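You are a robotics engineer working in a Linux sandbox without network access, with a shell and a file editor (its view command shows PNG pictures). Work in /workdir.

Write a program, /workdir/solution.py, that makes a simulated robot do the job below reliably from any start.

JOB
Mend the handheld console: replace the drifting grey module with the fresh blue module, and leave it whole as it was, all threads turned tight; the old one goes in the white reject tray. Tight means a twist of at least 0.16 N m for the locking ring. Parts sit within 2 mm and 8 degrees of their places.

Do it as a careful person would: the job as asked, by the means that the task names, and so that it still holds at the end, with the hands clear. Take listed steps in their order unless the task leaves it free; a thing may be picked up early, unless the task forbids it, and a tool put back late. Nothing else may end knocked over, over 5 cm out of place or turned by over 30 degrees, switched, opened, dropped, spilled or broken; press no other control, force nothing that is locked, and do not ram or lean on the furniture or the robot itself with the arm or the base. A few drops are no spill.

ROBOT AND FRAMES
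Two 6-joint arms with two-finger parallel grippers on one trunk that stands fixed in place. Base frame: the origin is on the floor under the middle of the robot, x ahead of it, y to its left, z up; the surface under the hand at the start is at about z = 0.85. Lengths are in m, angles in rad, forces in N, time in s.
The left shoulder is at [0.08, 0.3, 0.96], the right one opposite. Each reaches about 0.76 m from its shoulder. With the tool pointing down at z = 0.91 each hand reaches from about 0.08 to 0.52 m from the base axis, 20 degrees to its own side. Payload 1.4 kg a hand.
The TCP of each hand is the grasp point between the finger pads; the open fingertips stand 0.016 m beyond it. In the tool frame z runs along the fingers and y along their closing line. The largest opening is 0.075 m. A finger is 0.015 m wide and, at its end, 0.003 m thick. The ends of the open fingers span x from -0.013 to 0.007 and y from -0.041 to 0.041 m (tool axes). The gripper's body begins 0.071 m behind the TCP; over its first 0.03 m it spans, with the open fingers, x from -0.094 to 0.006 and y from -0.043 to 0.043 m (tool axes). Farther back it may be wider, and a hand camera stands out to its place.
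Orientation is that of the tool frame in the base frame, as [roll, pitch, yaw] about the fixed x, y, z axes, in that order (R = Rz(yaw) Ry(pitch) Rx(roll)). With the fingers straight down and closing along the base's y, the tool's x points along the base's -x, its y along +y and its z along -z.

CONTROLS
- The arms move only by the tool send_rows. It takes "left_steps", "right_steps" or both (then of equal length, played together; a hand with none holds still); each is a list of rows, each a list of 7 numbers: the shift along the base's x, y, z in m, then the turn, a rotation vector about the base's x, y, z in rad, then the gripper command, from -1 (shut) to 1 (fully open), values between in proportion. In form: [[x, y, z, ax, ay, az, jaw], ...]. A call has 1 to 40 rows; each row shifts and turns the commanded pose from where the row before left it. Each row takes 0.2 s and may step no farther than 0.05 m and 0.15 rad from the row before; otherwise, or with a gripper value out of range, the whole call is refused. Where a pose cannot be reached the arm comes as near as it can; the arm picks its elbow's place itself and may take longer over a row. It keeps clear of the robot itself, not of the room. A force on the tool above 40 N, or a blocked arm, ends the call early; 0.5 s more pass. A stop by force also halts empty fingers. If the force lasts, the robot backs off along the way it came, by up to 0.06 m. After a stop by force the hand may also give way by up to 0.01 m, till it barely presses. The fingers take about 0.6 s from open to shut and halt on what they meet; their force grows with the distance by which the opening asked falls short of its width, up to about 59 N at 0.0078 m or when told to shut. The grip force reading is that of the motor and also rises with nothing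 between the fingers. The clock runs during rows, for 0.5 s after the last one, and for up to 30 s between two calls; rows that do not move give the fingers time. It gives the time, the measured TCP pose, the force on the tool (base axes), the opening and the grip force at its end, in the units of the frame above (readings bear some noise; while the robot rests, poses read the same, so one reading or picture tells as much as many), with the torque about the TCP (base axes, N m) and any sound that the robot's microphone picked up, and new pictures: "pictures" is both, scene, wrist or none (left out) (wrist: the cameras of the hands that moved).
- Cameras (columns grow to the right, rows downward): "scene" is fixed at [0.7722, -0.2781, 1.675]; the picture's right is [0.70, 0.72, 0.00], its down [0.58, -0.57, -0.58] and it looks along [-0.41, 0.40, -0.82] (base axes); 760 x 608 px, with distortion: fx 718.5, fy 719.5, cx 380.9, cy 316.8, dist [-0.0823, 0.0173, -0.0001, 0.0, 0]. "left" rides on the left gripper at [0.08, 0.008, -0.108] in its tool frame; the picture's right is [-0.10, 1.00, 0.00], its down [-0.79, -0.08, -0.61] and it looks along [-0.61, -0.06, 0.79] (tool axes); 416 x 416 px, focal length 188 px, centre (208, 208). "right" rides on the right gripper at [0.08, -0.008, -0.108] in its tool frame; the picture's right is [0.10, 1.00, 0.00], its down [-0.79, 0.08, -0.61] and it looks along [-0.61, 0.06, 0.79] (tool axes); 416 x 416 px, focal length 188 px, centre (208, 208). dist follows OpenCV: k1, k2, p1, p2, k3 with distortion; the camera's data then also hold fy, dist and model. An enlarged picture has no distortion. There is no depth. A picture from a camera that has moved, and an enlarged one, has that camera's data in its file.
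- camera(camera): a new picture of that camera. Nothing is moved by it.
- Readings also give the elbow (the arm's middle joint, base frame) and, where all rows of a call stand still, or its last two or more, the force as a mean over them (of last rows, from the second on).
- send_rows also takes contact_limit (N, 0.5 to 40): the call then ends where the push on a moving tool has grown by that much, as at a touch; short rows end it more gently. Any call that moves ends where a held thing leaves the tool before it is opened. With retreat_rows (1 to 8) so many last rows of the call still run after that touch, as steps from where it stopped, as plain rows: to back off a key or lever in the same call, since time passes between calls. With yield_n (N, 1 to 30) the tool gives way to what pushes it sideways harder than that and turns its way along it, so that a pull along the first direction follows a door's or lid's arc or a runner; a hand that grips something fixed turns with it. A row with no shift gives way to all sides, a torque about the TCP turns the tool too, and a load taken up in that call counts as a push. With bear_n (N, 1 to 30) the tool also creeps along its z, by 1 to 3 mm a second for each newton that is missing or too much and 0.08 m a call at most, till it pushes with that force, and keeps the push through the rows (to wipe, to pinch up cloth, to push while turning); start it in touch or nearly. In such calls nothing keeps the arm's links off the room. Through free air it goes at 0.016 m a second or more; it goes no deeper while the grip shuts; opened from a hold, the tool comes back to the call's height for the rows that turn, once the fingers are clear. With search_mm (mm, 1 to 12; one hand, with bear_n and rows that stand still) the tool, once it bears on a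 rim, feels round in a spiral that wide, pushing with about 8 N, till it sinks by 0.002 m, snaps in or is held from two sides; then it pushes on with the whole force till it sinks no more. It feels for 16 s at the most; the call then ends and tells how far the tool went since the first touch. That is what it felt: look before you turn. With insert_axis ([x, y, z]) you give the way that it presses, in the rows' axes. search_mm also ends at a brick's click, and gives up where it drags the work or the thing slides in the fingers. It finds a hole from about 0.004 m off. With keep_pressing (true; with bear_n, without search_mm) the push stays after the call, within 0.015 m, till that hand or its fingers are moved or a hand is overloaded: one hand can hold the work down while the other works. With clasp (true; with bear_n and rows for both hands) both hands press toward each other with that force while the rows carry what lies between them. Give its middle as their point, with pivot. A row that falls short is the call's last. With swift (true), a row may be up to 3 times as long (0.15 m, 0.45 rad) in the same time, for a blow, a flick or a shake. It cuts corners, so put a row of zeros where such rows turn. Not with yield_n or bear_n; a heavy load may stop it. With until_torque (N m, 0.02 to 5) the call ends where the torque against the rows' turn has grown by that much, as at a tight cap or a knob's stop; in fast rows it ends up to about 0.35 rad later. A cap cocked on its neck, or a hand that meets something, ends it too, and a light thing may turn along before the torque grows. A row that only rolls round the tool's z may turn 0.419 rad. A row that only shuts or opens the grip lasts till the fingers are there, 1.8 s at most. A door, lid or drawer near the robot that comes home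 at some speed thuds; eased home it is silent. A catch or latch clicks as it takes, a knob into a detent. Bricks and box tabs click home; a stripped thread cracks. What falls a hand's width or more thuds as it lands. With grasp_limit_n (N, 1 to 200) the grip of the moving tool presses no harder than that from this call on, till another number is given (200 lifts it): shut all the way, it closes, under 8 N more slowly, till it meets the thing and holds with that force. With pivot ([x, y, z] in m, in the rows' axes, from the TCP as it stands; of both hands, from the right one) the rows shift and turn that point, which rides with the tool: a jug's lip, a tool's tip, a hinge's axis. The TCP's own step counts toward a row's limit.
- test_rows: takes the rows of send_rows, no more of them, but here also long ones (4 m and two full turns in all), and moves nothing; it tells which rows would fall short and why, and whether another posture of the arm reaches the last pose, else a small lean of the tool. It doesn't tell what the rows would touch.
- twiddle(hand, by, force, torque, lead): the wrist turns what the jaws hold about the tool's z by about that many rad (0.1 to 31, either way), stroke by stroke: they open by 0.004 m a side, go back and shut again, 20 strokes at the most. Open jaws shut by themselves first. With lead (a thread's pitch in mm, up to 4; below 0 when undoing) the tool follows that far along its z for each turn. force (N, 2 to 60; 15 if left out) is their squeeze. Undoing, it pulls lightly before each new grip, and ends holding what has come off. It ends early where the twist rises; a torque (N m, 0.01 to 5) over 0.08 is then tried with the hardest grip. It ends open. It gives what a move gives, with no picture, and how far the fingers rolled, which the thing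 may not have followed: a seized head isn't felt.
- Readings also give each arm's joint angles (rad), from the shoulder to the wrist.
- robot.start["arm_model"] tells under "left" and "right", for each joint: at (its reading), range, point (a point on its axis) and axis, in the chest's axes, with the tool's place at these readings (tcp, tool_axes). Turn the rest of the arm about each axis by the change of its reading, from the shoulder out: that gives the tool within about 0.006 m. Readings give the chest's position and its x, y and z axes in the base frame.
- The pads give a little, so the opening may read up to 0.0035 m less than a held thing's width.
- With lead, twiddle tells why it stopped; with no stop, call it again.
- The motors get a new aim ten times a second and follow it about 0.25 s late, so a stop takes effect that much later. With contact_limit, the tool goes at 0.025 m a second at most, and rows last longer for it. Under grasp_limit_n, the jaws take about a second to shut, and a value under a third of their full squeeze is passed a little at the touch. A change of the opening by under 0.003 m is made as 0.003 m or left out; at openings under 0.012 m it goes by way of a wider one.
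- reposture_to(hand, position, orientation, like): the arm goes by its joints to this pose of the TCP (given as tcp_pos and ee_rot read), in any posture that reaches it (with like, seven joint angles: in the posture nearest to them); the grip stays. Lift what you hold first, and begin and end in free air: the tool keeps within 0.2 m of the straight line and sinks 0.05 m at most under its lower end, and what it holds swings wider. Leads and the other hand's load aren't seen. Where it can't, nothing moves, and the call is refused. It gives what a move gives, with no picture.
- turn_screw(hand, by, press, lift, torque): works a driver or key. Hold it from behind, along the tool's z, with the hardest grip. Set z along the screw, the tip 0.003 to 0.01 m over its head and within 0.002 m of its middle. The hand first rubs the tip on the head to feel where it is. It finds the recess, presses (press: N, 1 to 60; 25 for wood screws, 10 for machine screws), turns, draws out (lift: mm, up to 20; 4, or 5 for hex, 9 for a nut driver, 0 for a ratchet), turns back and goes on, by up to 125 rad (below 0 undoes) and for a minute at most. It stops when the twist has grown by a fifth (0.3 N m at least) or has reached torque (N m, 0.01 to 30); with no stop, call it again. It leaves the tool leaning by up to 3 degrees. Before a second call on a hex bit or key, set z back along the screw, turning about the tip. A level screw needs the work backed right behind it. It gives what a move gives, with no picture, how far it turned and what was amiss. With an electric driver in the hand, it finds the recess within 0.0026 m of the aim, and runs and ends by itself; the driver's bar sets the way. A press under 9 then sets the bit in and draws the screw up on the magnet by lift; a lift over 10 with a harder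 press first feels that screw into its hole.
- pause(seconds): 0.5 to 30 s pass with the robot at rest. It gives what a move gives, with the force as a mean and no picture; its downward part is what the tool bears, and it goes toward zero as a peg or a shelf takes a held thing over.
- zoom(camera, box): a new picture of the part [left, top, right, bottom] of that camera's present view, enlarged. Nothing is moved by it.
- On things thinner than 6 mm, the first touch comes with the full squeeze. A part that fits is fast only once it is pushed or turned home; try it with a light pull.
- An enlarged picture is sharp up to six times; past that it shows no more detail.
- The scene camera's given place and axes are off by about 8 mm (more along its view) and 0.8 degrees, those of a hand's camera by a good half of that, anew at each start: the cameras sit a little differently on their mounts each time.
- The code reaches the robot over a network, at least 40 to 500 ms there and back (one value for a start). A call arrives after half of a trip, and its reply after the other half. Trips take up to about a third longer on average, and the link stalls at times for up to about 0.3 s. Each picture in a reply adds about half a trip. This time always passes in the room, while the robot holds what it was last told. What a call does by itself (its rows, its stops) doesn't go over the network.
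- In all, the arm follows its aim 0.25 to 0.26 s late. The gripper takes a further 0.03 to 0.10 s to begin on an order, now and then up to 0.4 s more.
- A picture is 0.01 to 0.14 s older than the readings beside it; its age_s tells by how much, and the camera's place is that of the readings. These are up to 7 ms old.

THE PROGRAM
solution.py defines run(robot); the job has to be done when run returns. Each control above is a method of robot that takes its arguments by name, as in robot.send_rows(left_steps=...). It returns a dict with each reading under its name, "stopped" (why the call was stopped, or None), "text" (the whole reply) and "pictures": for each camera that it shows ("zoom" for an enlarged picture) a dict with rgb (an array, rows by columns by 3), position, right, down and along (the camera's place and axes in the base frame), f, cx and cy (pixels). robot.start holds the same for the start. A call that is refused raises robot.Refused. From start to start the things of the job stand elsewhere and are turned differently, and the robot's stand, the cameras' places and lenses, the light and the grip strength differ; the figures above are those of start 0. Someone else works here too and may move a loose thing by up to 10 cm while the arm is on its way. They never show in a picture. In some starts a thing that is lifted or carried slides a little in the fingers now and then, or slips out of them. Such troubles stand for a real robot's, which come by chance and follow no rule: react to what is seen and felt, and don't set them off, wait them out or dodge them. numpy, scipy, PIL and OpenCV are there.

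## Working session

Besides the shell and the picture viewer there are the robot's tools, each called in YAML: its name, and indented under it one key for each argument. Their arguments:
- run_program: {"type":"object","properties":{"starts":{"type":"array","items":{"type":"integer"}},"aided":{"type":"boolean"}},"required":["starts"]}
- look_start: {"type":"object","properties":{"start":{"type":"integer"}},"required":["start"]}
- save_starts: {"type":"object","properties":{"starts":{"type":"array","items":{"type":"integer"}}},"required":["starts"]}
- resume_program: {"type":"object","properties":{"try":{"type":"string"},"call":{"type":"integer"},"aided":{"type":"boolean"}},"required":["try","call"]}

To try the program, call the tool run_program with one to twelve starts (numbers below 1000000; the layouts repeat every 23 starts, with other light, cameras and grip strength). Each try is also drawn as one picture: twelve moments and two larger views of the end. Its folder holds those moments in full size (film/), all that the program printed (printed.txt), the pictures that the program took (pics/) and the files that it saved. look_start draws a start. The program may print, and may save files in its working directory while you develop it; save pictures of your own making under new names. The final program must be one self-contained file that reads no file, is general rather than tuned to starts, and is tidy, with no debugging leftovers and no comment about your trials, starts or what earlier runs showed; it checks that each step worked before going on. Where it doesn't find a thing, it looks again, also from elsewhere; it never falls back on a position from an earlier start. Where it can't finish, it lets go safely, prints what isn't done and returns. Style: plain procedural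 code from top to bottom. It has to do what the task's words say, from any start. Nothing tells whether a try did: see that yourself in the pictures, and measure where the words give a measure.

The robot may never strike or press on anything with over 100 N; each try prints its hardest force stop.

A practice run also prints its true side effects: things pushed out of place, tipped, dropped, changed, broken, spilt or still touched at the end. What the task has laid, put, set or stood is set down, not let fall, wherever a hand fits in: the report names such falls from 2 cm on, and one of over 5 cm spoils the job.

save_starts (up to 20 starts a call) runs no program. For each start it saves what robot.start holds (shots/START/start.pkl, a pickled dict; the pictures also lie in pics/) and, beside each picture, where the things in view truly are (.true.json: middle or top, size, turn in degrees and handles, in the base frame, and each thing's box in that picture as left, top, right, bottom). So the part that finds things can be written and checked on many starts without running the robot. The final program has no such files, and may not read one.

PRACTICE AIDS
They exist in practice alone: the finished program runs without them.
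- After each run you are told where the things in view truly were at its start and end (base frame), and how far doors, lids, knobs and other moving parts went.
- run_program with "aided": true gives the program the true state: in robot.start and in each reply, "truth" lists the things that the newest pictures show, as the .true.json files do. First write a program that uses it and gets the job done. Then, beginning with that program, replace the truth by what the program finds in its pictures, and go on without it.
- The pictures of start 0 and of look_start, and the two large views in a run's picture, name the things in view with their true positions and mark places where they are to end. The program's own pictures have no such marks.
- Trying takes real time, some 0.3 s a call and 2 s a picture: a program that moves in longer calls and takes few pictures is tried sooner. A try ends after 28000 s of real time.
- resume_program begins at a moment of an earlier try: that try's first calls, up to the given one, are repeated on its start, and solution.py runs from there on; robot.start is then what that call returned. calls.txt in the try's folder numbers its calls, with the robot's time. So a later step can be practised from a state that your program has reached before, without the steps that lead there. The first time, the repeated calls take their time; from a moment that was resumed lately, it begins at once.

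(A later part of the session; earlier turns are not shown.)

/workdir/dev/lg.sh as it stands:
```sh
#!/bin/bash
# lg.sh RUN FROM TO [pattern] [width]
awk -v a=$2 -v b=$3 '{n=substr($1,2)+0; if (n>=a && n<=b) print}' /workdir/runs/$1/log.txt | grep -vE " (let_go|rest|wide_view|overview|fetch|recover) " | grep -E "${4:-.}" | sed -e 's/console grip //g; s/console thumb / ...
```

View /workdir/runs/050_start13/film.png

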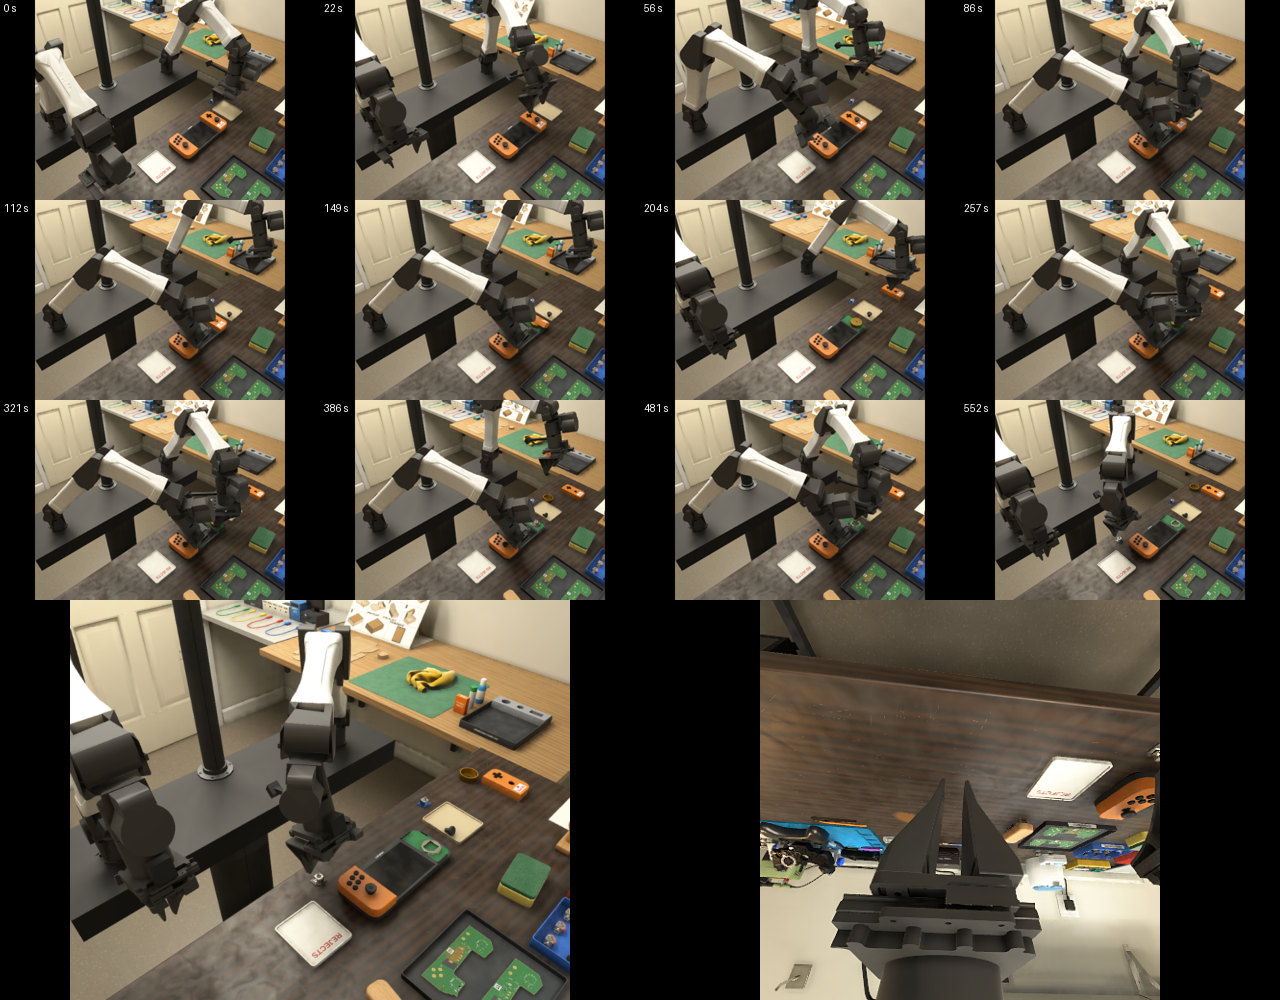

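```bash
cd /workdir; dev/lg.sh 050_start1 200 268 "rec#\|hints grey\|TROUBLE\|travel\|FORCED\|take_hold" 200 | cut -c1-200; cat dev/fm.py
```

```text
import sys,cv2,numpy as np,glob
run=sys.argv[1]; ids=sys.argv[2:]
fs=sorted(glob.glob(f'/workdir/runs/{run}/fits/*.jpg'))
if len(ids)==1 and ':' in ids[0]:
    a,b=ids[0].split(':'); fs=fs[int(a or 0):int(b) if b else None]
elif ids: fs=[f'/workdir/runs/{run}/fits/{int(i):03d}.jpg' for i in ids]
ims=[cv2.resize(cv2.imread(f),(416,416)) for f in fs]
cols=min(4,len(ims))
while len(ims)%cols: ims.append(ims[0]*0)
im=np.vstack([np.hstack(ims[i:i+cols]) for i in range(0,len(ims),cols)])
if len(ims)>8: im=cv2.resize(im,None,fx=.75,fy=.75,interpolation=cv2.INTER_AREA)
cv2.imwrite('/tmp/p.png',im)
```

```bash
cd /workdir; cat dev/lg.sh; awk -F'[][ ]' '$2>=199 && $2<=268' runs/050_start1/log.txt | grep "rec#\|hints grey\|TROUBLE\|FORCED\|take_hold" | cut -c1-190
```

```text
#!/bin/bash
# lg.sh RUN FROM TO [pattern] [width]
awk -v a=$2 -v b=$3 '{n=substr($1,2)+0; if (n>=a && n<=b) print}' /workdir/runs/$1/log.txt | grep -vE " (let_go|rest|wide_view|overview|fetch|recover) " | grep -E "${4:-.}" | sed -e 's/console grip //g; s/console thumb //g; s/handheld //g; s/worn joystick module \[[^;]*;\?//g; s/new joystick module \[[^;]*;\?//g; s/new thumb cap \[[^;]*;\?//g; s/drifting //g; s/fresh //g;s/  */ /g' | cut -c1-${5:-200}
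[200 417] FORCED DROP grey module row 5 of 17 [('drifting grey module', [0.441, 0.113, 0.872], 115.0, 108)]
[200 417] !! TROUBLE in carry : dropped | fresh blue module [372, 84, 861] y9.0 t0; console grip cover [473, 426, 860] y-90.0 t0; console thumb cap [486, 196, 863] y-91.0 t0; handheld consol
[207 430] hints grey module [[0.318, -0.144, 0.86], [0.61, -0.128, 0.86], [0.544, -0.104, 0.86], [0.514, -0.096, 0.86], [0.606, -0.096, 0.86], [0.54, -0.084, 0.86], [0.458, -0.08, 0.86], [0.
[208 430]   rec#39 greymodule q=0.48 (418.0 37.9 857.2 | -5.2 68.3 -5.6) d(-11.2 17.5 6.7 | -1.2 68.3 -1.9)
[209 430]   rec#40 greymodule q=0.59 (408.1 99.7 903.6 | -178.7 -8.9 1.8) d(-33.0 29.5 53.1 | -178.0 -2.9 -13.8)
[210 430]   rec#41 greymodule q=0.56 (493.6 -7.6 862.4 | -170.3 84.0 163.9) d(4.7 25.7 11.9 | 20.7 94.3 -20.2)
[211 430]   rec#42 greymodule q=0.50 (419.1 18.5 857.4 | -5.3 68.1 -5.6) d(-20.9 1.9 6.9 | -1.3 68.2 -1.8)
[213 490] hints grey module [[0.318, -0.112, 0.86], [0.46, -0.084, 0.86], [0.542, -0.072, 0.86], [0.49, -0.012, 0.86], [0.602, 0.012, 0.86], [0.43, 0.02, 0.86], [0.442, 0.07, 0.86], [0.488, 
[214 490]   rec#43 greymodule q=0.50 (419.0 17.7 856.2 | -9.5 67.2 -10.8) d(-10.2 -3.0 5.7 | -2.0 67.5 -4.0)
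[215 490]   rec#44 greymodule q=0.49 (405.6 108.1 903.4 | 171.4 -3.6 94.0) d(-35.5 37.8 52.9 | 120.5 128.6 13.5)
[216 490]   rec#45 greymodule q=0.69 (467.6 -16.6 886.0 | 5.6 48.3 -80.9) d(-21.2 -5.4 35.5 | 38.4 36.3 -78.0)
[217 490]   rec#46 greymodule q=0.49 (414.1 20.9 855.3 | -52.4 8.7 -82.1) d(-28.5 14.7 4.8 | -36.7 43.5 -71.9)
[219 550] hints grey module [[0.616, -0.106, 0.86], [0.592, -0.1, 0.86], [0.592, -0.072, 0.86], [0.466, -0.028, 0.86], [0.426, 0.02, 0.86], [0.592, 0.02, 0.86], [0.592, 0.05, 0.86], [0.482, 
[220 550]   rec#47 greymodule q=0.41 (413.4 20.4 853.8 | 1.3 46.7 9.4) d(-11.8 -1.0 3.3 | -2.6 46.7 8.3)
[221 550]   rec#48 greymodule q=0.66 (491.7 -56.8 851.8 | -25.7 -1.0 177.2) d(26.7 -30.4 1.3 | 0.6 -39.4 172.7)
[222 550]   rec#49 greymodule q=0.67 (464.4 122.4 872.2 | -179.5 0.6 -89.1) d(31.2 -2.5 21.7 | -127.7 125.7 0.1)
[223 550]   rec#50 greymodule q=0.77 (432.0 9.0 884.2 | 2.2 19.9 -174.8) d(-8.5 45.6 33.7 | 30.4 -1.9 -172.6)
[227 618]   rec#51 greymodule q=0.13 (410.7 25.4 882.4 | 2.3 19.3 -171.7) d(-21.4 16.4 -1.8 | -0.2 0.5 3.1)
[227 618] !! TROUBLE in move_over : the grey module was not where it had been | fresh blue module [372, 84, 861] y9.0 t0; console grip cover [473, 426, 860] y-90.0 t0; console thumb cap [486
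[232 629] hints grey module [[0.514, -0.096, 0.86], [0.604, -0.094, 0.86], [0.458, -0.092, 0.86], [0.604, -0.004, 0.86], [0.428, 0.018, 0.86], [0.602, 0.02, 0.86], [0.49, 0.118, 0.86], [0.59
[233 629]   rec#52 greymodule q=0.50 (415.9 22.6 859.9 | -68.4 -0.8 -89.8) d(-11.4 4.2 9.4 | -53.8 52.6 -78.5)
[234 629]   rec#53 greymodule q=0.53 (465.3 -121.2 887.3 | 177.1 -4.2 -93.2) d(8.1 -30.0 36.8 | 120.1 -127.2 1.2)
[235 629]   rec#54 greymodule q=0.62 (475.8 110.1 873.8 | -179.5 5.7 1.2) d(-13.3 -7.8 23.3 | -179.4 -1.8 9.0)
[236 629]   rec#55 greymodule q=0.47 (417.5 3.8 858.7 | -3.8 70.1 -3.7) d(-37.3 9.2 8.2 | -1.1 70.1 -0.9)
[238 684] hints grey module [[0.316, -0.112, 0.86], [0.478, -0.096, 0.86], [0.458, -0.082, 0.86], [0.54, -0.07, 0.86], [0.488, -0.01, 0.86], [0.6, 0.008, 0.86], [0.428, 0.018, 0.86], [0.442,
[239 684]   rec#56 greymodule q=0.47 (415.5 47.2 871.4 | 179.5 8.1 0.4) d(-11.7 28.6 20.9 | 179.0 0.6 -12.7)
[240 684]   rec#57 greymodule q=0.50 (405.3 108.7 903.3 | 171.9 -3.3 93.6) d(-35.9 38.3 52.8 | 121.0 128.4 12.6)
[241 684]   rec#58 greymodule q=0.65 (480.9 -30.3 869.7 | 6.7 49.1 -79.1) d(-5.9 -21.1 19.2 | 39.2 36.7 -76.6)
[242 684]   rec#59 greymodule q=0.71 (453.6 -14.2 887.0 | -48.2 -0.0 -177.7) d(-7.5 3.4 36.5 | -1.5 72.7 -162.4)
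[247 756]   rec#60 greymodule q=0.16 (439.5 -23.2 887.7 | -50.8 2.1 178.6) d(-14.0 -8.9 0.8 | 2.6 -2.1 -3.6)
[247 756] !! TROUBLE in move_over : the grey module was not where it had been | fresh blue module [372, 84, 861] y9.0 t0; console grip cover [473, 426, 860] y-90.0 t0; console thumb cap [486
[252 766] hints grey module [[0.592, -0.19, 0.86], [0.604, -0.13, 0.86], [0.6, -0.092, 0.86], [0.452, -0.066, 0.86], [0.468, -0.066, 0.86], [0.508, -0.064, 0.86], [0.51, -0.064, 0.86], [0.60
[253 766]   rec#61 greymodule q=0.44 (451.5 -46.4 871.0 | 174.5 0.7 89.2) d(0.1 19.7 20.5 | 125.0 123.2 5.2)
[254 766]   rec#62 greymodule q=0.40 (441.9 -83.6 901.4 | 176.3 3.0 90.7) d(-25.4 -17.5 50.9 | 123.1 124.8 0.9)
[255 766]   rec#63 greymodule q=0.47 (415.9 25.0 860.8 | 12.1 72.3 13.9) d(-9.6 -4.5 10.3 | 1.6 72.7 4.4)
[256 766]   rec#64 greymodule q=0.44 (471.0 -32.1 902.4 | -175.1 14.4 176.8) d(-8.3 -22.7 51.9 | 5.5 165.5 -7.7)
[259 836] hints grey module [[0.316, -0.112, 0.86], [0.476, -0.098, 0.86], [0.458, -0.086, 0.86], [0.6, -0.072, 0.86], [0.542, -0.07, 0.86], [0.488, -0.038, 0.86], [0.49, -0.014, 0.86], [0.6
[260 836]   rec#65 greymodule q=0.73 (464.2 -20.1 885.6 | 3.4 48.1 -83.6) d(-24.7 -6.9 35.1 | 37.6 36.9 -79.6)
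[265 865]   rec#66 greymodule q=0.11 (474.1 -25.0 885.8 | 3.8 49.5 -85.9) d(9.9 -4.9 0.2 | 1.4 -0.1 -2.7)
[265 865] !! TROUBLE in move_over : the grey module was not where it had been | fresh blue module [372, 84, 861] y9.0 t0; console grip cover [473, 426, 860] y-90.0 t0; console thumb cap [486
```

```bash
cd /workdir; ls dev dev/src; wc -l dev/src/*.py; cat dev/build.sh; cat dev/src/10_geom.py dev/src/20_solids.py dev/src/25_parts.py
```

```text
dev:
a1.py
a3.py
a4.py
base0.py
base1.py
build.sh
cal1.py
cal10.py
cal11.py
cal12.py
cal2.pkl
cal2.py
cal3.py
cal4.py
cal5.py
cal6.py
cal7.py
cal8.pkl
cal8.py
cal9.py
drop.py
e1.py
e2.py
e3.py
e4.py
e5.py
e6.py
ed.py
fit.py
fm.py
full.py
kin.py
lab.py
lg.sh
mont.py
mounts.pkl
ortho.py
overlay.py
overlay_v1.py
plot.py
r1.py
src
src_042
src_048
src_v1
tab.py
vis0.py
w.py
x1.py
x10.py
x11.py
x12.py
x13.py
x14.py
x2.py
x2_head.txt
x3.py
x4.py
x5.py
x6.py
x7.py
x8.py
x9.py
xlib.py
y1.py
z1.py

dev/src:
10_geom.py
20_solids.py
25_parts.py
30_fit.py
40_arm.py
50_look.py
60_handle.py
70_parts.py
80_run.py
   69 dev/src/10_geom.py
   38 dev/src/20_solids.py
   55 dev/src/25_parts.py
  228 dev/src/30_fit.py
  231 dev/src/40_arm.py
  257 dev/src/50_look.py
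  392 dev/src/60_handle.py
  200 dev/src/70_parts.py
   63 dev/src/80_run.py
 1533 total
#!/bin/bash
# usage: build.sh [experiment.py]   (none: final program)
cd /workdir
if [ -z "$1" ]; then cat dev/src/*.py > solution.py; else cat dev/src/*.py dev/overlay.py "$@" > solution.py; fi
python3 -m py_compile solution.py && wc -l solution.py
import cv2
import numpy as np
from scipy.ndimage import map_coordinates
from scipy.optimize import least_squares
from scipy.spatial import ConvexHull
from scipy.spatial.transform import Rotation

MM = 0.001
DEG = np.pi / 180
UP = np.array([0.0, 0.0, 1.0])
inv = np.linalg.inv
norm = np.linalg.norm


# ---------------------------------------------------------------- poses (4 x 4 matrices)

def rotmat(vector):
    return cv2.Rodrigues(np.array(vector, float))[0]


def rotvec(matrix):
    return Rotation.from_matrix(matrix[:3, :3]).as_rotvec()


def frame(place=(0, 0, 0), turn=(0, 0, 0)):
    pose = np.eye(4)
    pose[:3, :3] = turn if np.ndim(turn) == 2 else rotmat(turn)
    pose[:3, 3] = place
    return pose


def apply(pose, points):
    return np.asarray(points) @ pose[:3, :3].T + pose[:3, 3]


def nudge(pose, step):
    """The pose shifted by step[:3] and turned about its own origin by step[3:], in outer axes."""
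    return frame(pose[:3, 3] + step[:3], rotmat(step[3:]) @ pose[:3, :3])


def gap(pose, goal):
    """The step that nudges pose onto goal."""
    return np.r_[goal[:3, 3] - pose[:3, 3], rotvec(goal[:3, :3] @ pose[:3, :3].T)]


def shifted(pose, shift):
    return frame(pose[:3, 3] + shift, pose[:3, :3])


def above(pose, height):
    return shifted(pose, UP * height)


def wrap(angle):
    return (angle + np.pi) % (2 * np.pi) - np.pi


def yaw_of(pose):
    return np.arctan2(pose[1, 0] - pose[0, 1], pose[0, 0] + pose[1, 1])


def tilt_of(pose):
    return np.arccos(np.clip(pose[2, 2], -1, 1))


def upright(pose, z=None):
    return frame([pose[0, 3], pose[1, 3], pose[2, 3] if z is None else z], UP * yaw_of(pose))


# ---------------------------------------------------------------- shapes: convex solids, in mm

def rect(x0, x1, y0, y1):
    return [(x0, y0), (x1, y0), (x1, y1), (x0, y1)]


def circle(radius, x=0.0, y=0.0, count=36):
    angles = np.arange(count) * 2 * np.pi / count
    return np.c_[x + radius * np.cos(angles), y + radius * np.sin(angles)]


def grip_outline(x, half, y0, y1, radius):
    """The outline of the console's grip: square on the screen's side, rounded on the other."""
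    angles = np.linspace(0, np.pi / 2, 6)
    arc = np.c_[half - radius + radius * np.cos(angles), y1 - radius + radius * np.sin(angles)]
    return np.vstack([[(-half, y0), (half, y0)], arc, arc[::-1] * [-1, 1]]) + [x, 0]


def hull(colour, points):
    points = np.asarray(points, float) * MM
    planes = np.unique(ConvexHull(points).equations.round(7), axis=0)
    return {"colour": colour, "points": points, "planes": planes}


def solid(colour, *levels):
    """The hull of outlines, each followed by the heights at which it lies."""
    return hull(colour, [(x, y, z) for outline, *heights in levels for z in heights for x, y in outline])


def placed(pose, shape, colour=None):
    result = []
    for piece in shape:
        normals = piece["planes"][:, :3] @ pose[:3, :3].T
        result.append({"colour": colour or piece["colour"], "points": apply(pose, piece["points"]),
                       "planes": np.c_[normals, piece["planes"][:, 3] - normals @ pose[:3, 3]]})
    return result


# Each part has its origin at the middle of its underside, on the axis of the stick. Its axes are those of the
# console: x away from the player, y toward the grip with the drifting stick, z up.

def module_shape(plastic):
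    plate = [(-10.35, -12.85), (4.45, -12.85), (10.35, -6.95), (10.35, 10.85), (-10.35, 10.85)]
    return [solid(plastic, (plate, 0, 3.15)),
            solid("grey", (rect(-6.5, 6.5, -6.5, 6.5), 3.15, 13.9)),
            solid(plastic, (rect(-4.5, 4.5, 6.5, 9.2), 3.85, 11.15), (rect(-2.2, 2.2, 6.5, 9.2), 13.4)),
            solid(plastic, (rect(6.5, 9.2, -4.5, 4.5), 3.85, 11.15), (rect(6.5, 9.2, -2.2, 2.2), 13.4)),
            solid("metal", (rect(-4, 4, -11.45, -6.5), 3.15, 5.15)),
            solid("metal", (rect(-3.25, 3.25, -11.25, -6.5), 5.15, 8.4)),
            solid("grey", (circle(1.73, count=16), 13.9, 21), (circle(1.05, count=16), 21.7)),
            solid("dark", (circle(4.6, count=24), 13.9, 13.95))]


HUES = ("orange", "gold", "green", "blue", "white")
CAP, COVER, RING, OLD, NEW = "thumb cap", "grip cover", "locking ring", "grey module", "blue module"
SHAPES = {
    CAP: [solid("dark", (circle(9.8), 13.7, 17.1), (circle(8.95), 17.5)), solid("dark", (circle(4.4), 0, 13.7))],
    COVER: [solid("orange", (grip_outline(-12, 50, -26.66, 27, 17.6), 0, 19.3),
                  (grip_outline(-12, 49, -25.66, 26, 16.6), 20.3)),
            solid("dark", (rect(-49.6, -26.4, -3.6, 3.6), 20.3, 21.9)),
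            solid("dark", (rect(-41.6, -34.4, -11.6, 11.6), 20.3, 21.9)),
            solid("white", (rect(13.8, 32.1, -21.1, 13.1), 20.3, 20.35)),
            solid("mask", (circle(8.5, count=12), 20.3, 20.35))],
    RING: [solid("gold", (circle(22.35), 0, 13.4), (circle(21.55), 15.7)), solid("dark", (circle(6.45), 15.7, 15.75))],
    OLD: module_shape("pale"),
    NEW: module_shape("blue"),
}
SEATS = {name: frame([0, 0, 14.3 * MM if name == CAP else 0]) for name in SHAPES}
POCKET = [(-10.75, -13.25), (4.7, -13.25), (10.75, -7.2), (10.75, 11.25), (-10.75, 11.25)]
SCREEN = [solid("metal", (rect(-62, 38, -155, -27), -14, 3))]
SOCKET = SCREEN + [solid("green", (grip_outline(-12.2, 44.75, -21.7, 21.7, 11.5), -0.05, 0)),
                   solid("metal", (circle(19.15), 0, 4.85)),
                   solid("mask", (POCKET, 4.85, 4.9)),
                   solid("metal", (rect(32.35, 36, -24, 7), 0, 3.6)),
                   solid("metal", (rect(-60, -56.45, -24, 7), 0, 3.6)),
                   solid("metal", (rect(-42, -26, 21.55, 25), 0, 3.6))]
LEFT_GRIP = (SCREEN + SHAPES[COVER][:-1] + placed(SEATS[CAP], SHAPES[CAP])
             + [solid("dark", (circle(7.4), 20.3, 20.35))])
RIGHT_STICK = frame([0, -182 * MM, 0])
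RIGHT_GRIP = placed(inv(RIGHT_STICK), SCREEN) + [
    solid("orange", (grip_outline(-12, 50, -26.8, 27, 17.6) * [1, -1], -1.2, 18.5),
          (grip_outline(-12, 48.2, -25, 25.2, 15.8) * [1, -1], 20.3)),
    solid("dark", (circle(9.85), 27.6, 30.9)),
    solid("dark", (circle(6.8, count=24), 20.3), (circle(4.4, count=24), 27.6)),
    *(solid("dark", (circle(4.5, x + row, y, 16), 20.3, 21.9))
      for x, y in ((-46, 13), (-43, 0), (-38, -13)) for row in (0, 14))]
BODY = [solid("metal", (rect(-62, 38, -209, 27), -14, 0))] + placed(RIGHT_STICK, RIGHT_GRIP)
HAND = np.array([(80, 0, -108), *((x, y, -71) for x in (-94, 6) for y in (-43, 43))]) * MM   # camera and housing
FINGERTIP = np.array([(x, thickness, z) for x0, x1, thickness, z in ((-8, 4, 3, 16), (-17, 5, 5, 5), (-25, 5, 7, -6))
                      for x in np.linspace(x0, x1, 3)]) * MM
FINGER = [hull("mask", [(x, y, z) for x0, x1, thickness, z in levels for x in (x0, x1) for y in (-0.5, thickness)])
          for levels in ([(-9, 5, 4, 17), (-26, 6, 8, -6)], [(-26, 6, 8, -6), (-34, 9, 21, -40)])]
```

```bash
cd /workdir; cat dev/src/30_fit.py dev/src/40_arm.py
```

```text
# ---------------------------------------------------------------- fitting shapes to pictures

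def hollows(image, focal):
    """By how much each pixel lies below its surroundings on every side."""
    image, half = cv2.GaussianBlur(image, (0, 0), focal / 150), int(focal / 12)
    bars = [cv2.line(np.zeros((2 * half + 1,) * 2, np.uint8), (half - x, half - y), (half + x, half + y), 1)
            for x, y in np.round(circle(half, count=16)[:8]).astype(int).tolist()]
    return np.min([cv2.morphologyEx(image, cv2.MORPH_CLOSE, bar) for bar in bars], axis=0) - image


def colour_map(picture, colour):
    """How much each pixel looks like the colour: about 1 for yes and 0 for no."""
    if colour not in picture:
        red, green, blue = np.moveaxis(picture["smooth"], 2, 0)
        total = red + green + blue + 40
        if colour == "orange":
            value = (red - blue) / total * 3.2 - 0.25
        elif colour == "gold":
            value = (np.minimum(red, 1.3 * green) - blue) / total * 3.0 - 0.2
        elif colour == "green":
            value = (green - np.maximum(red, 0.8 * blue)) / total * 5.0
        elif colour == "blue":
            value = (blue - np.maximum(red, 0.8 * green)) / total * 4.0
        elif colour == "white":
            value = np.minimum(blue, red) / 170
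        elif colour == "spot":
            value = np.maximum(1.8 * hollows(np.log(red + 10), picture["f"]),
                               0.7 * hollows(-np.log(red + 10), picture["f"]))
        else:
            value = np.zeros_like(red)
        picture[colour] = np.clip(value, -0.1, 1.2)
    return picture[colour]


def project(picture, points):
    local = apply(inv(picture["pose"]), points)
    return local[..., :2] / np.maximum(local[..., 2:], 0.01) * picture["f"] + picture["centre"]


def rays(picture, pixels):
    """Directions through pixels, scaled to unit depth."""
    flat = (np.asarray(pixels) - picture["centre"]) / picture["f"]
    return np.concatenate([flat, np.ones_like(flat[..., :1])], -1) @ picture["pose"][:3, :3].T


def on_level(picture, pixel, z):
    ray = rays(picture, pixel)
    return picture["pose"][:3, 3] + ray * (z - picture["pose"][2, 3]) / min(ray[2], -1e-3)


def first_hit(picture, pixels, scene):
    """For each pixel, the number of the nearest solid (-1 for none) and its depth."""
    origin, directions = picture["pose"][:3, 3], rays(picture, pixels)
    which, depth = np.full(len(pixels), -1), np.full(len(pixels), np.inf)
    for number, piece in enumerate(scene):
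        rate = directions @ piece["planes"][:, :3].T + 1e-12
        reach = -(piece["planes"][:, :3] @ origin + piece["planes"][:, 3]) / rate
        enter, leave = np.where(rate < 0, reach, 0).max(1), np.where(rate > 0, reach, np.inf).min(1)
        hit = (enter < leave) & (enter > 0) & (enter < depth)
        which[hit], depth[hit] = number, enter[hit]
    return which, depth


def outline_samples(picture, piece):
    """Evenly spaced places on a solid's outline: the two corners, the share between them, pixel and normal."""
    corners = project(picture, piece["points"])
    first = cv2.convexHull(corners.astype(np.float32), returnPoints=False)[:, 0]
    second = np.roll(first, -1)
    sides = corners[second] - corners[first]
    lengths = norm(sides, axis=1) + 1e-9
    ends = np.r_[0, np.cumsum(lengths)]
    at = np.arange(2.0, ends[-1], max(4.0, ends[-1] / 400))
    side = np.searchsorted(ends, at, "right") - 1
    share = (at - ends[side]) / lengths[side]
    pixels = corners[first[side]] + sides[side] * share[:, None]
    normals = sides[side][:, ::-1] * [1, -1] / lengths[side, None]
    depth = np.maximum(apply(inv(picture["pose"]), piece["points"])[:, 2], 0.01)
    near, far = depth[first[side]], depth[second[side]]
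    share = share * near / (share * near + (1 - share) * far)
    inside = ((pixels > 3) & (pixels < np.array(picture["smooth"].shape[1::-1]) - 3)).all(1)
    inside &= np.minimum(near, far) > 0.01
    return first[side][inside], second[side][inside], share[inside], pixels[inside], normals[inside]


def sample(image, pixels):
    return map_coordinates(image, [pixels[..., 1] - 0.5, pixels[..., 0] - 0.5], order=1, mode="nearest")


def nearest_edge(picture, pixels, normals, inner, outer, reach):
    """Along each normal, the offset and the strength of the best step from colour inner to colour outer."""
    offsets = np.arange(-np.ceil(reach) - 3, np.ceil(reach) + 3.1, 0.5)
    along = normals[:, ::-1] * [-1, 1]
    grid = (pixels[:, None, None] + offsets[:, None, None] * normals[:, None, None]
            + np.array([-1.5, 0, 1.5])[:, None] * along[:, None, None])
    rgb = np.stack([sample(picture["smooth"][..., c], grid).mean(2) for c in range(3)], -1)
    if inner in HUES or outer in HUES:
        profile = sample(colour_map(picture, inner) - colour_map(picture, outer), grid).mean(2)
        step = profile[:, 3:-7] - profile[:, 7:-3]
    else:
        step = norm(rgb[:, 3:-7] - rgb[:, 7:-3], axis=2) / (rgb[:, 5:-5].mean(2) + 40)
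    peak = (step[:, 1:-1] >= step[:, :-2]) & (step[:, 1:-1] > step[:, 2:])
    worth = peak * np.clip(step[:, 1:-1], 0, 0.4) * np.exp(-0.7 * (offsets[6:-6] / reach) ** 2)
    rows, best = np.arange(len(pixels)), worth.argmax(1)
    window = rgb[rows[:, None], best[:, None] + np.arange(1, 12)]
    change = window[:, 0] - window[:, -1]
    share = np.einsum("nkc,nc->nk", window - window[:, -1:], change) / ((change ** 2).sum(1)[:, None] + 1e-6)
    offset = offsets[best + 6] + np.clip(0.5 * np.clip(share, 0, 1).sum(1) - 2.75, -1.5, 1.5)
    return offset, np.where(worth.max(1) > 0, step[rows, best + 1], 0)


def visible_outlines(picture, pose, shape, others):
    """The outlines of the shape's solids that the camera sees, grouped by the colours on their two sides. Each
    row of a group holds: solid, two corners, the share between them, pixel (2) and normal (2)."""
    scene = placed(pose, shape) + list(others)
    colours = np.array([piece["colour"] for piece in scene] + ["plain"])
    groups = []
    for number, piece in enumerate(scene[:len(shape)]):
        if piece["colour"] == "mask":
            continue
        first, second, share, pixels, normals = outline_samples(picture, piece)
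        points = piece["points"][first] * (1 - share[:, None]) + piece["points"][second] * share[:, None]
        depth = apply(inv(picture["pose"]), points)[:, 2]
        front, _ = first_hit(picture, pixels - normals, scene)
        behind, behind_depth = first_hit(picture, pixels + 1.5 * normals, scene)
        seen = (front == number) & (behind_depth > depth - 0.5 * MM - 4 * depth / picture["f"])
        rows = np.c_[np.full(len(first), number), first, second, share, pixels, normals]
        for outer in sorted(set(colours[behind[seen]]) - {piece["colour"], "mask"}):
            if piece["colour"] != "metal" or outer in HUES:
                groups.append((piece["colour"], outer, rows[seen & (colours[behind] == outer)]))
    return groups


def find_edges(picture, pose, shape, others, reach):
    """The rows of the visible outlines, with the pixel of the edge found and how far it can be trusted."""
    found = [np.zeros((0, 9))]
    for inner, outer, rows in visible_outlines(picture, pose, shape, others):
        offset, strength = nearest_edge(picture, rows[:, 4:6], rows[:, 6:8], inner, outer, reach)
        rows[:, 4:6] += offset[:, None] * rows[:, 6:8]
        found.append(np.c_[rows, np.clip((strength - 0.04) / 0.1, 0, 1)])
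    return np.vstack(found)


def edge_points(shape, edges):
    start = np.cumsum([0] + [len(piece["points"]) for piece in shape])[edges[:, 0].astype(int)]
    points = np.vstack([piece["points"] for piece in shape])
    return (points[start + edges[:, 1].astype(int)] * (1 - edges[:, 3:4])
            + points[start + edges[:, 2].astype(int)] * edges[:, 3:4])


def fit(pictures, shape, guess, spread, others=(), reach=4 * MM, prior=None):
    """Refine a pose, known to within spread (three shifts, three turns), until the shape's outlines lie on the
    pictures' edges. Gives the pose, the share of the outline that matches and the information matrix."""
    pose, prior = guess, guess if prior is None else prior
    stiffness = np.diag(1 / np.asarray(spread, float) ** 2)
    scales = [p["f"] / norm(guess[:3, 3] - p["pose"][:3, 3]) for p in pictures]
    for stage in (1, 0.7, 0.45, 0.25, 0.12, 0, 0):
        widths = [max(stage * reach * scale, 2.0) for scale in scales]
        edges = [find_edges(p, pose, shape, others, width) for p, width in zip(pictures, widths)]
        if sum(map(len, edges)) < 12:
            return guess, 0.0, np.zeros((6, 6))
        for strictness in (0.7, 0.5, 0.35):
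            information, pull, matches = np.zeros((6, 6)), np.zeros(6), []
            for picture, rows, width in zip(pictures, edges, widths):
                points = apply(pose, edge_points(shape, rows))
                local = apply(inv(picture["pose"]), points)
                normals = rows[:, 6:8]
                miss = ((rows[:, 4:6] - project(picture, points)) * normals).sum(1)
                slope = np.c_[normals, -(local[:, :2] * normals).sum(1) / local[:, 2]] * picture["f"] / local[:, 2:]
                slope = slope @ picture["pose"][:3, :3].T
                slope = np.c_[slope, np.cross(points - pose[:3, 3], slope)]
                soft = max(strictness * width, 1.0)
                weight = rows[:, 8] / (1 + (miss / soft) ** 2) ** 2 / (2 * soft) ** 2
                information += (slope.T * weight) @ slope
                pull += slope.T @ (weight * miss)
                matches.append((rows[:, 8] > 0.3) & (np.abs(miss) < 1.5))
            pose = nudge(pose, np.linalg.solve(information + stiffness, pull + stiffness @ gap(pose, prior)))
    return pose, np.concatenate(matches).mean(), information


def edge_map(picture, inner, outer, octant):
    """How much each pixel looks like an edge from colour inner to colour outer that faces the given way."""
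    key = (inner, outer, octant) if inner in HUES or outer in HUES else ("any", octant % 8)
    if key not in picture:
        x, y = np.cos(octant * np.pi / 8), np.sin(octant * np.pi / 8)
        image = picture["smooth"] if key[0] == "any" else colour_map(picture, outer) - colour_map(picture, inner)
        slope_x, slope_y = (cv2.Sobel(image, cv2.CV_32F, i, 1 - i) / 4 for i in (1, 0))
        across, along = x * slope_x + y * slope_y, x * slope_y - y * slope_x
        if key[0] == "any":
            step = (norm(across, axis=2) - norm(along, axis=2)) / (image.mean(2) + 40)
        else:
            step = across - np.abs(along)
        value = step / (np.abs(step) + 0.15) * (step > 0.02)
        picture[key] = cv2.GaussianBlur(value.astype(np.float32), (0, 0), 0.7)
    return picture[key]


def slide(picture, pose, shape, others, span):
    """Shift a pose across the picture, by up to span, to where its outlines match best. Gives score and pose."""
    origin = project(picture, pose[:3, 3])
    pad = int(span * picture["f"] / norm(pose[:3, 3] - picture["pose"][:3, 3])) + 1
    height, width = picture["smooth"].shape[:2]
    total, count = np.zeros((2 * pad + 1, 2 * pad + 1), np.float32), 8
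    for inner, outer, rows in visible_outlines(picture, pose, shape, others):
        octants = np.round(np.arctan2(rows[:, 7], rows[:, 6]) * 8 / np.pi).astype(int) % 16
        for (x, y), octant in zip(rows[:, 4:6].astype(int), octants):
            left, right, top, low = max(x - pad, 0), min(x + pad + 1, width), max(y - pad, 0), min(y + pad + 1, height)
            total[top - y + pad:low - y + pad, left - x + pad:right - x + pad] += edge_map(
                picture, inner, outer, octant)[top:low, left:right]
        count += len(rows)
    row, column = np.unravel_index(total.argmax(), total.shape)
    place = on_level(picture, origin + [column - pad, row - pad], pose[2, 3])
    return total.max() / count, frame(place, pose[:3, :3])


def recognise(picture, shape, guesses, spread, others=(), span=15 * MM):
    """The best fit of a shape from several rough poses. Gives the pose and the share of outline that matches."""
    size = np.ptp(np.vstack([piece["points"] for piece in shape if piece["colour"] != "mask"]), axis=0).max()
    ratio = min(1.0, 64 * norm(guesses[0][:3, 3] - picture["pose"][:3, 3]) / (min(size, 0.06) * picture["f"]))
    small = {"smooth": cv2.resize(picture["smooth"], None, fx=ratio, fy=ratio, interpolation=cv2.INTER_AREA),
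             "pose": picture["pose"], "f": picture["f"] * ratio, "centre": picture["centre"] * ratio}
    ranked = sorted((slide(small, guess, shape, others, span) for guess in guesses), key=lambda x: -x[0])
    fits = []
    for _, pose in ranked[:4 + len(ranked) // 60]:
        pose = slide(small, pose, shape, others, size / 8)[1]
        fits.append(fit([picture], shape, pose, spread, others, reach=min(size / 12, 5 * MM))[:2])
    return max(fits, key=lambda x: x[1])


# ---------------------------------------------------------------- the arms

JOINTS = [0, 1, 3, 4, 5, 6]
STIFFNESS = np.array([80.0, 80.0, 80.0, 10.0, 10.0, 10.0])        # N m per rad
FRICTION = np.array([0.005, 0.016, 0.011, 0.007, 0.008, 0.008])   # rad by which a joint trails its aim
PAD = np.array([-2.0, 0.0, 10.0]) * MM                            # where the fingers hold things, in tool axes
WIDEST = 0.075

arms = {}


class Trouble(Exception):
    """A step did not work."""


def new_arm(robot, name):
    model = robot.start["arm_model"][name]
    axes = np.array(model["axis"])[JOINTS]
    arm = {"robot": robot, "name": name, "axes": axes / norm(axes, axis=1, keepdims=True),
           "points": np.array(model["point"])[JOINTS], "at": np.array(model["at"])[JOINTS],
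           "range": np.array(model["range"])[JOINTS].T, "tool": frame(model["tcp"], squared(model["tool_axes"])),
           "chest": frame(robot.start["chest position"], squared(robot.start["chest axes"])),
           "offsets": np.zeros(6), "shift": np.eye(4), "side": 1 if name == "left" else -1,
           "opening": WIDEST, "holds": None, "presses": False, "force": 23}
    take_reading(arm, robot.start)
    camera = robot.start["pictures"][name]
    arm["aim"] = arm["joints"]
    arm["lens"] = {"f": camera["f"], "centre": np.array([camera["cx"], camera["cy"]]), "size": camera["rgb"].shape[0]}
    arm["mount"] = arm["rated mount"] = inv(tool(arm)) @ camera_pose(camera)
    return arm


def squared(axes):
    """The rotation nearest to these three axes."""
    left, _, right = np.linalg.svd(np.transpose(axes))
    return left @ right


def camera_pose(camera):
    return frame(camera["position"], squared([camera["right"], camera["down"], camera["along"]]))


def forward(arm, joints):
    """The tool's pose as it reads at these joint angles, and its Jacobian."""
    pose, axes, points = arm["chest"], [], []
    for axis, point, angle in zip(arm["axes"], arm["points"], joints - arm["at"]):
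        axes.append(pose[:3, :3] @ axis)
        points.append(apply(pose, point))
        turn = rotmat(axis * angle)
        pose = pose @ frame(point - turn @ point, turn)
    pose = pose @ arm["tool"]
    return pose, np.vstack([np.cross(axes, pose[:3, 3] - points).T, np.transpose(axes)])


def backward(arm, goal, joints):
    """The joint angles near these at which the tool's pose reads as goal, or None."""
    for _ in range(30):
        pose, jacobian = forward(arm, joints)
        miss = gap(pose, goal)
        if np.abs(miss).max() < 1e-5:
            return joints
        step = np.linalg.solve(jacobian.T @ jacobian + 1e-6 * np.eye(6), jacobian.T @ miss)
        joints = joints + step / max(1, np.abs(step).max() / 0.4)
    return None


def tool(arm, joints=None):
    """The tool's true pose, as far as the calibration knows it."""
    return arm["shift"] @ forward(arm, (arm["joints"] if joints is None else joints) + arm["offsets"])[0]


def joints_for(arm, pose, margin=0.05, bend=0.55):
    """The joint readings at which the tool truly has this pose, or None where that takes a joint too near its end
    or the elbow too straight."""
    out = pose[:3, 3] - apply(arm["chest"], arm["points"][0])
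    bearing, sign = np.arctan2(out[1], out[0]), arm["axes"][0, 2]
    seed = np.array([sign * bearing, 0.7, 1.0, 1.3, np.pi / 2, sign * wrap(bearing - heading(pose))])
    joints = backward(arm, inv(arm["shift"]) @ pose, seed)
    if joints is None:
        return None
    joints = joints - arm["offsets"]
    room = np.minimum(joints - arm["range"][0], arm["range"][1] - joints)
    return joints if room.min() > margin and joints[2] > bend else None


def hand_turn(yaw, lean, toward=None):
    """Fingers down, closing across the way yaw, and tipped by lean toward that way or another."""
    toward = yaw if toward is None else toward
    return rotmat(lean * np.array([np.sin(toward), -np.cos(toward), 0])) @ rotmat(UP * yaw) @ np.diag([-1, 1, -1])


def heading(pose):
    return np.arctan2(-pose[0, 1], pose[1, 1])


def hand_at(point, turn):
    """The tool's pose with the finger pads at this point."""
    return frame(point - turn @ PAD, turn)


def pads(arm):
    return apply(tool(arm), PAD)


def carried(arm):
    """The pose of the part in the fingers."""
    return tool(arm) @ arm["load"]


def take_reading(arm, reply):
    side = arm["name"]
    pose = frame(reply[side + "_tcp_pos"], Rotation.from_euler("xyz", reply[side + "_ee_rot"]).as_matrix())
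    arm["joints"] = backward(arm, pose, np.array(reply[side + "_joint angles"])[JOINTS])
    arm["width"] = reply[side + "_gripper_width"]
    arm["twist"] = reply[side + "_ft_torque"][2]
    arm["push"] = reply[side + "_ft_force"][2]


def play(arm, path, opening=None, **options):
    """Lead the arm's aim through a list of joint angles, one row each. A stop slackens both arms."""
    arm["opening"] = arm["opening"] if opening is None else min(opening, WIDEST)
    jaw = 2 * arm["opening"] / WIDEST - 1
    poses = [forward(arm, joints)[0] for joints in [arm["aim"], *path]]
    rows = []
    for step in map(gap, poses, poses[1:]):
        count = int(max(norm(step[:3]) / 0.045, norm(step[3:]) / 0.14)) + 1
        rows += [[*map(float, step / count), float(jaw)]] * count
    arm["news"] = ""
    for start in range(0, len(rows), 40):
        try:
            reply = arm["robot"].send_rows(**{arm["name"] + "_steps": rows[start:start + 40]}, **options)
        except arm["robot"].Refused as refusal:
            arm["aim"] = arm["joints"]
            raise Trouble(f"a move was refused ({refusal})")
        for other in arms.values():
            if other["presses"] and reply[other["name"] + "_ft_force"][2] < 8:
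                other["presses"], other["aim"] = False, other["joints"]
        take_reading(arm, reply)
        arm["news"] += reply["text"]
        if reply["stopped"] or "out of reach" in reply["text"]:
            arm["aim"] = arm["joints"]
            raise Trouble(reply["stopped"] or f"a pose was out of the {arm['name']} hand's reach")
    arm["aim"] = path[-1]


def line(arm, first, last, pace):
    """Joint angles from first to last, with the wrist turning evenly and the tool going straight."""
    start = forward(arm, first)[0]
    step = gap(start, forward(arm, last)[0])
    turn = max(norm(step[3:]), 1.4 * np.abs(last - first)[:4].max())
    count = int(max(norm(step[:3]) / pace, turn / min(8 * pace, 0.13))) + 1
    steps = np.r_[np.ones(count - 1), (0.6, 0.3, 0.1) if pace > 0.01 else 1]
    path = []
    for share in np.cumsum(steps) / count:
        joints = first + share * (last - first)
        for _ in range(3):
            pose, jacobian = forward(arm, joints)
            joints[:3] += np.linalg.solve(jacobian[:3, :3], start[:3, 3] + share * step[:3] - pose[:3, 3])
        path.append(joints)
    return path


def reach(arm, pose):
    joints = joints_for(arm, pose, margin=0.03, bend=0.3)
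    if joints is None:
        raise Trouble(f"the {arm['name']} hand cannot reach {np.round(pose[:3, 3], 3)}")
    return joints


def within_range(arm, joints):
    return np.clip(joints, arm["range"][0] + 0.03, arm["range"][1] - 0.03)


def raised(arm, joints, height):
    """The joint angles with the tool that much higher; at the wrist's limit the hand tips instead."""
    for _ in range(8):
        joints = within_range(arm, joints + np.linalg.solve(forward(arm, joints)[1], np.r_[UP * height / 8, 0, 0, 0]))
    return joints


def steer(arm, goals, pace, opening=None):
    """Lead the aim straight from one set of joint angles to the next, each joint ahead by as much as it trails."""
    path, last = [], arm["aim"]
    for goal in goals:
        for joints in line(arm, last, goal, pace):
            path.append(within_range(arm, joints + FRICTION * np.tanh((joints - last) / min(0.1 * pace, 0.001))))
            last = joints
    play(arm, path + [last], opening)


def lead(arm, *poses, pace=0.004, opening=None):
    """Lead the aim through poses at which the hand may be touching something."""
    steer(arm, [reach(arm, pose) for pose in poses], pace, opening)


def settle(arm):
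    """What the arm ends off its aim in free air is partly drift of the aim, and is allowed for."""
    arm["aim"] = arm["aim"] + 0.4 * (arm["joints"] - arm["aim"])


def move(arm, *poses, pace=0.025, opening=None):
    lead(arm, *poses, pace=pace, opening=opening)
    settle(arm)


def loaded(arm, joints, force):
    """The aim at which the finger pads, staying at these joint angles, press with this force."""
    pose, jacobian = forward(arm, joints + arm["offsets"])
    return within_range(arm, joints + jacobian.T @ np.r_[force, np.cross(pose[:3, :3] @ PAD, force)] / STIFFNESS)


def ramp(first, last, count):
    return list(np.linspace(first, last, count + 1)[1:])


def work(arm, stages):
    """Take the hand through stages of (pose, force, rows), so that at each pose it pushes with that force."""
    path, last, load = [], arm["joints"], arm["aim"] - arm["joints"]
    for pose, force, count in stages:
        joints = reach(arm, pose)
        aim = loaded(arm, joints, np.array(force, float))
        trail = FRICTION * np.tanh((joints - last) / 0.003)
        path += [within_range(arm, step + trail) for step in ramp(last + load, aim, count)]
        last, load = joints, aim - joints
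    play(arm, path + [last + load])


def set_fingers(arm, opening, **options):
    play(arm, [arm["aim"]] * 2, opening, **options)
```

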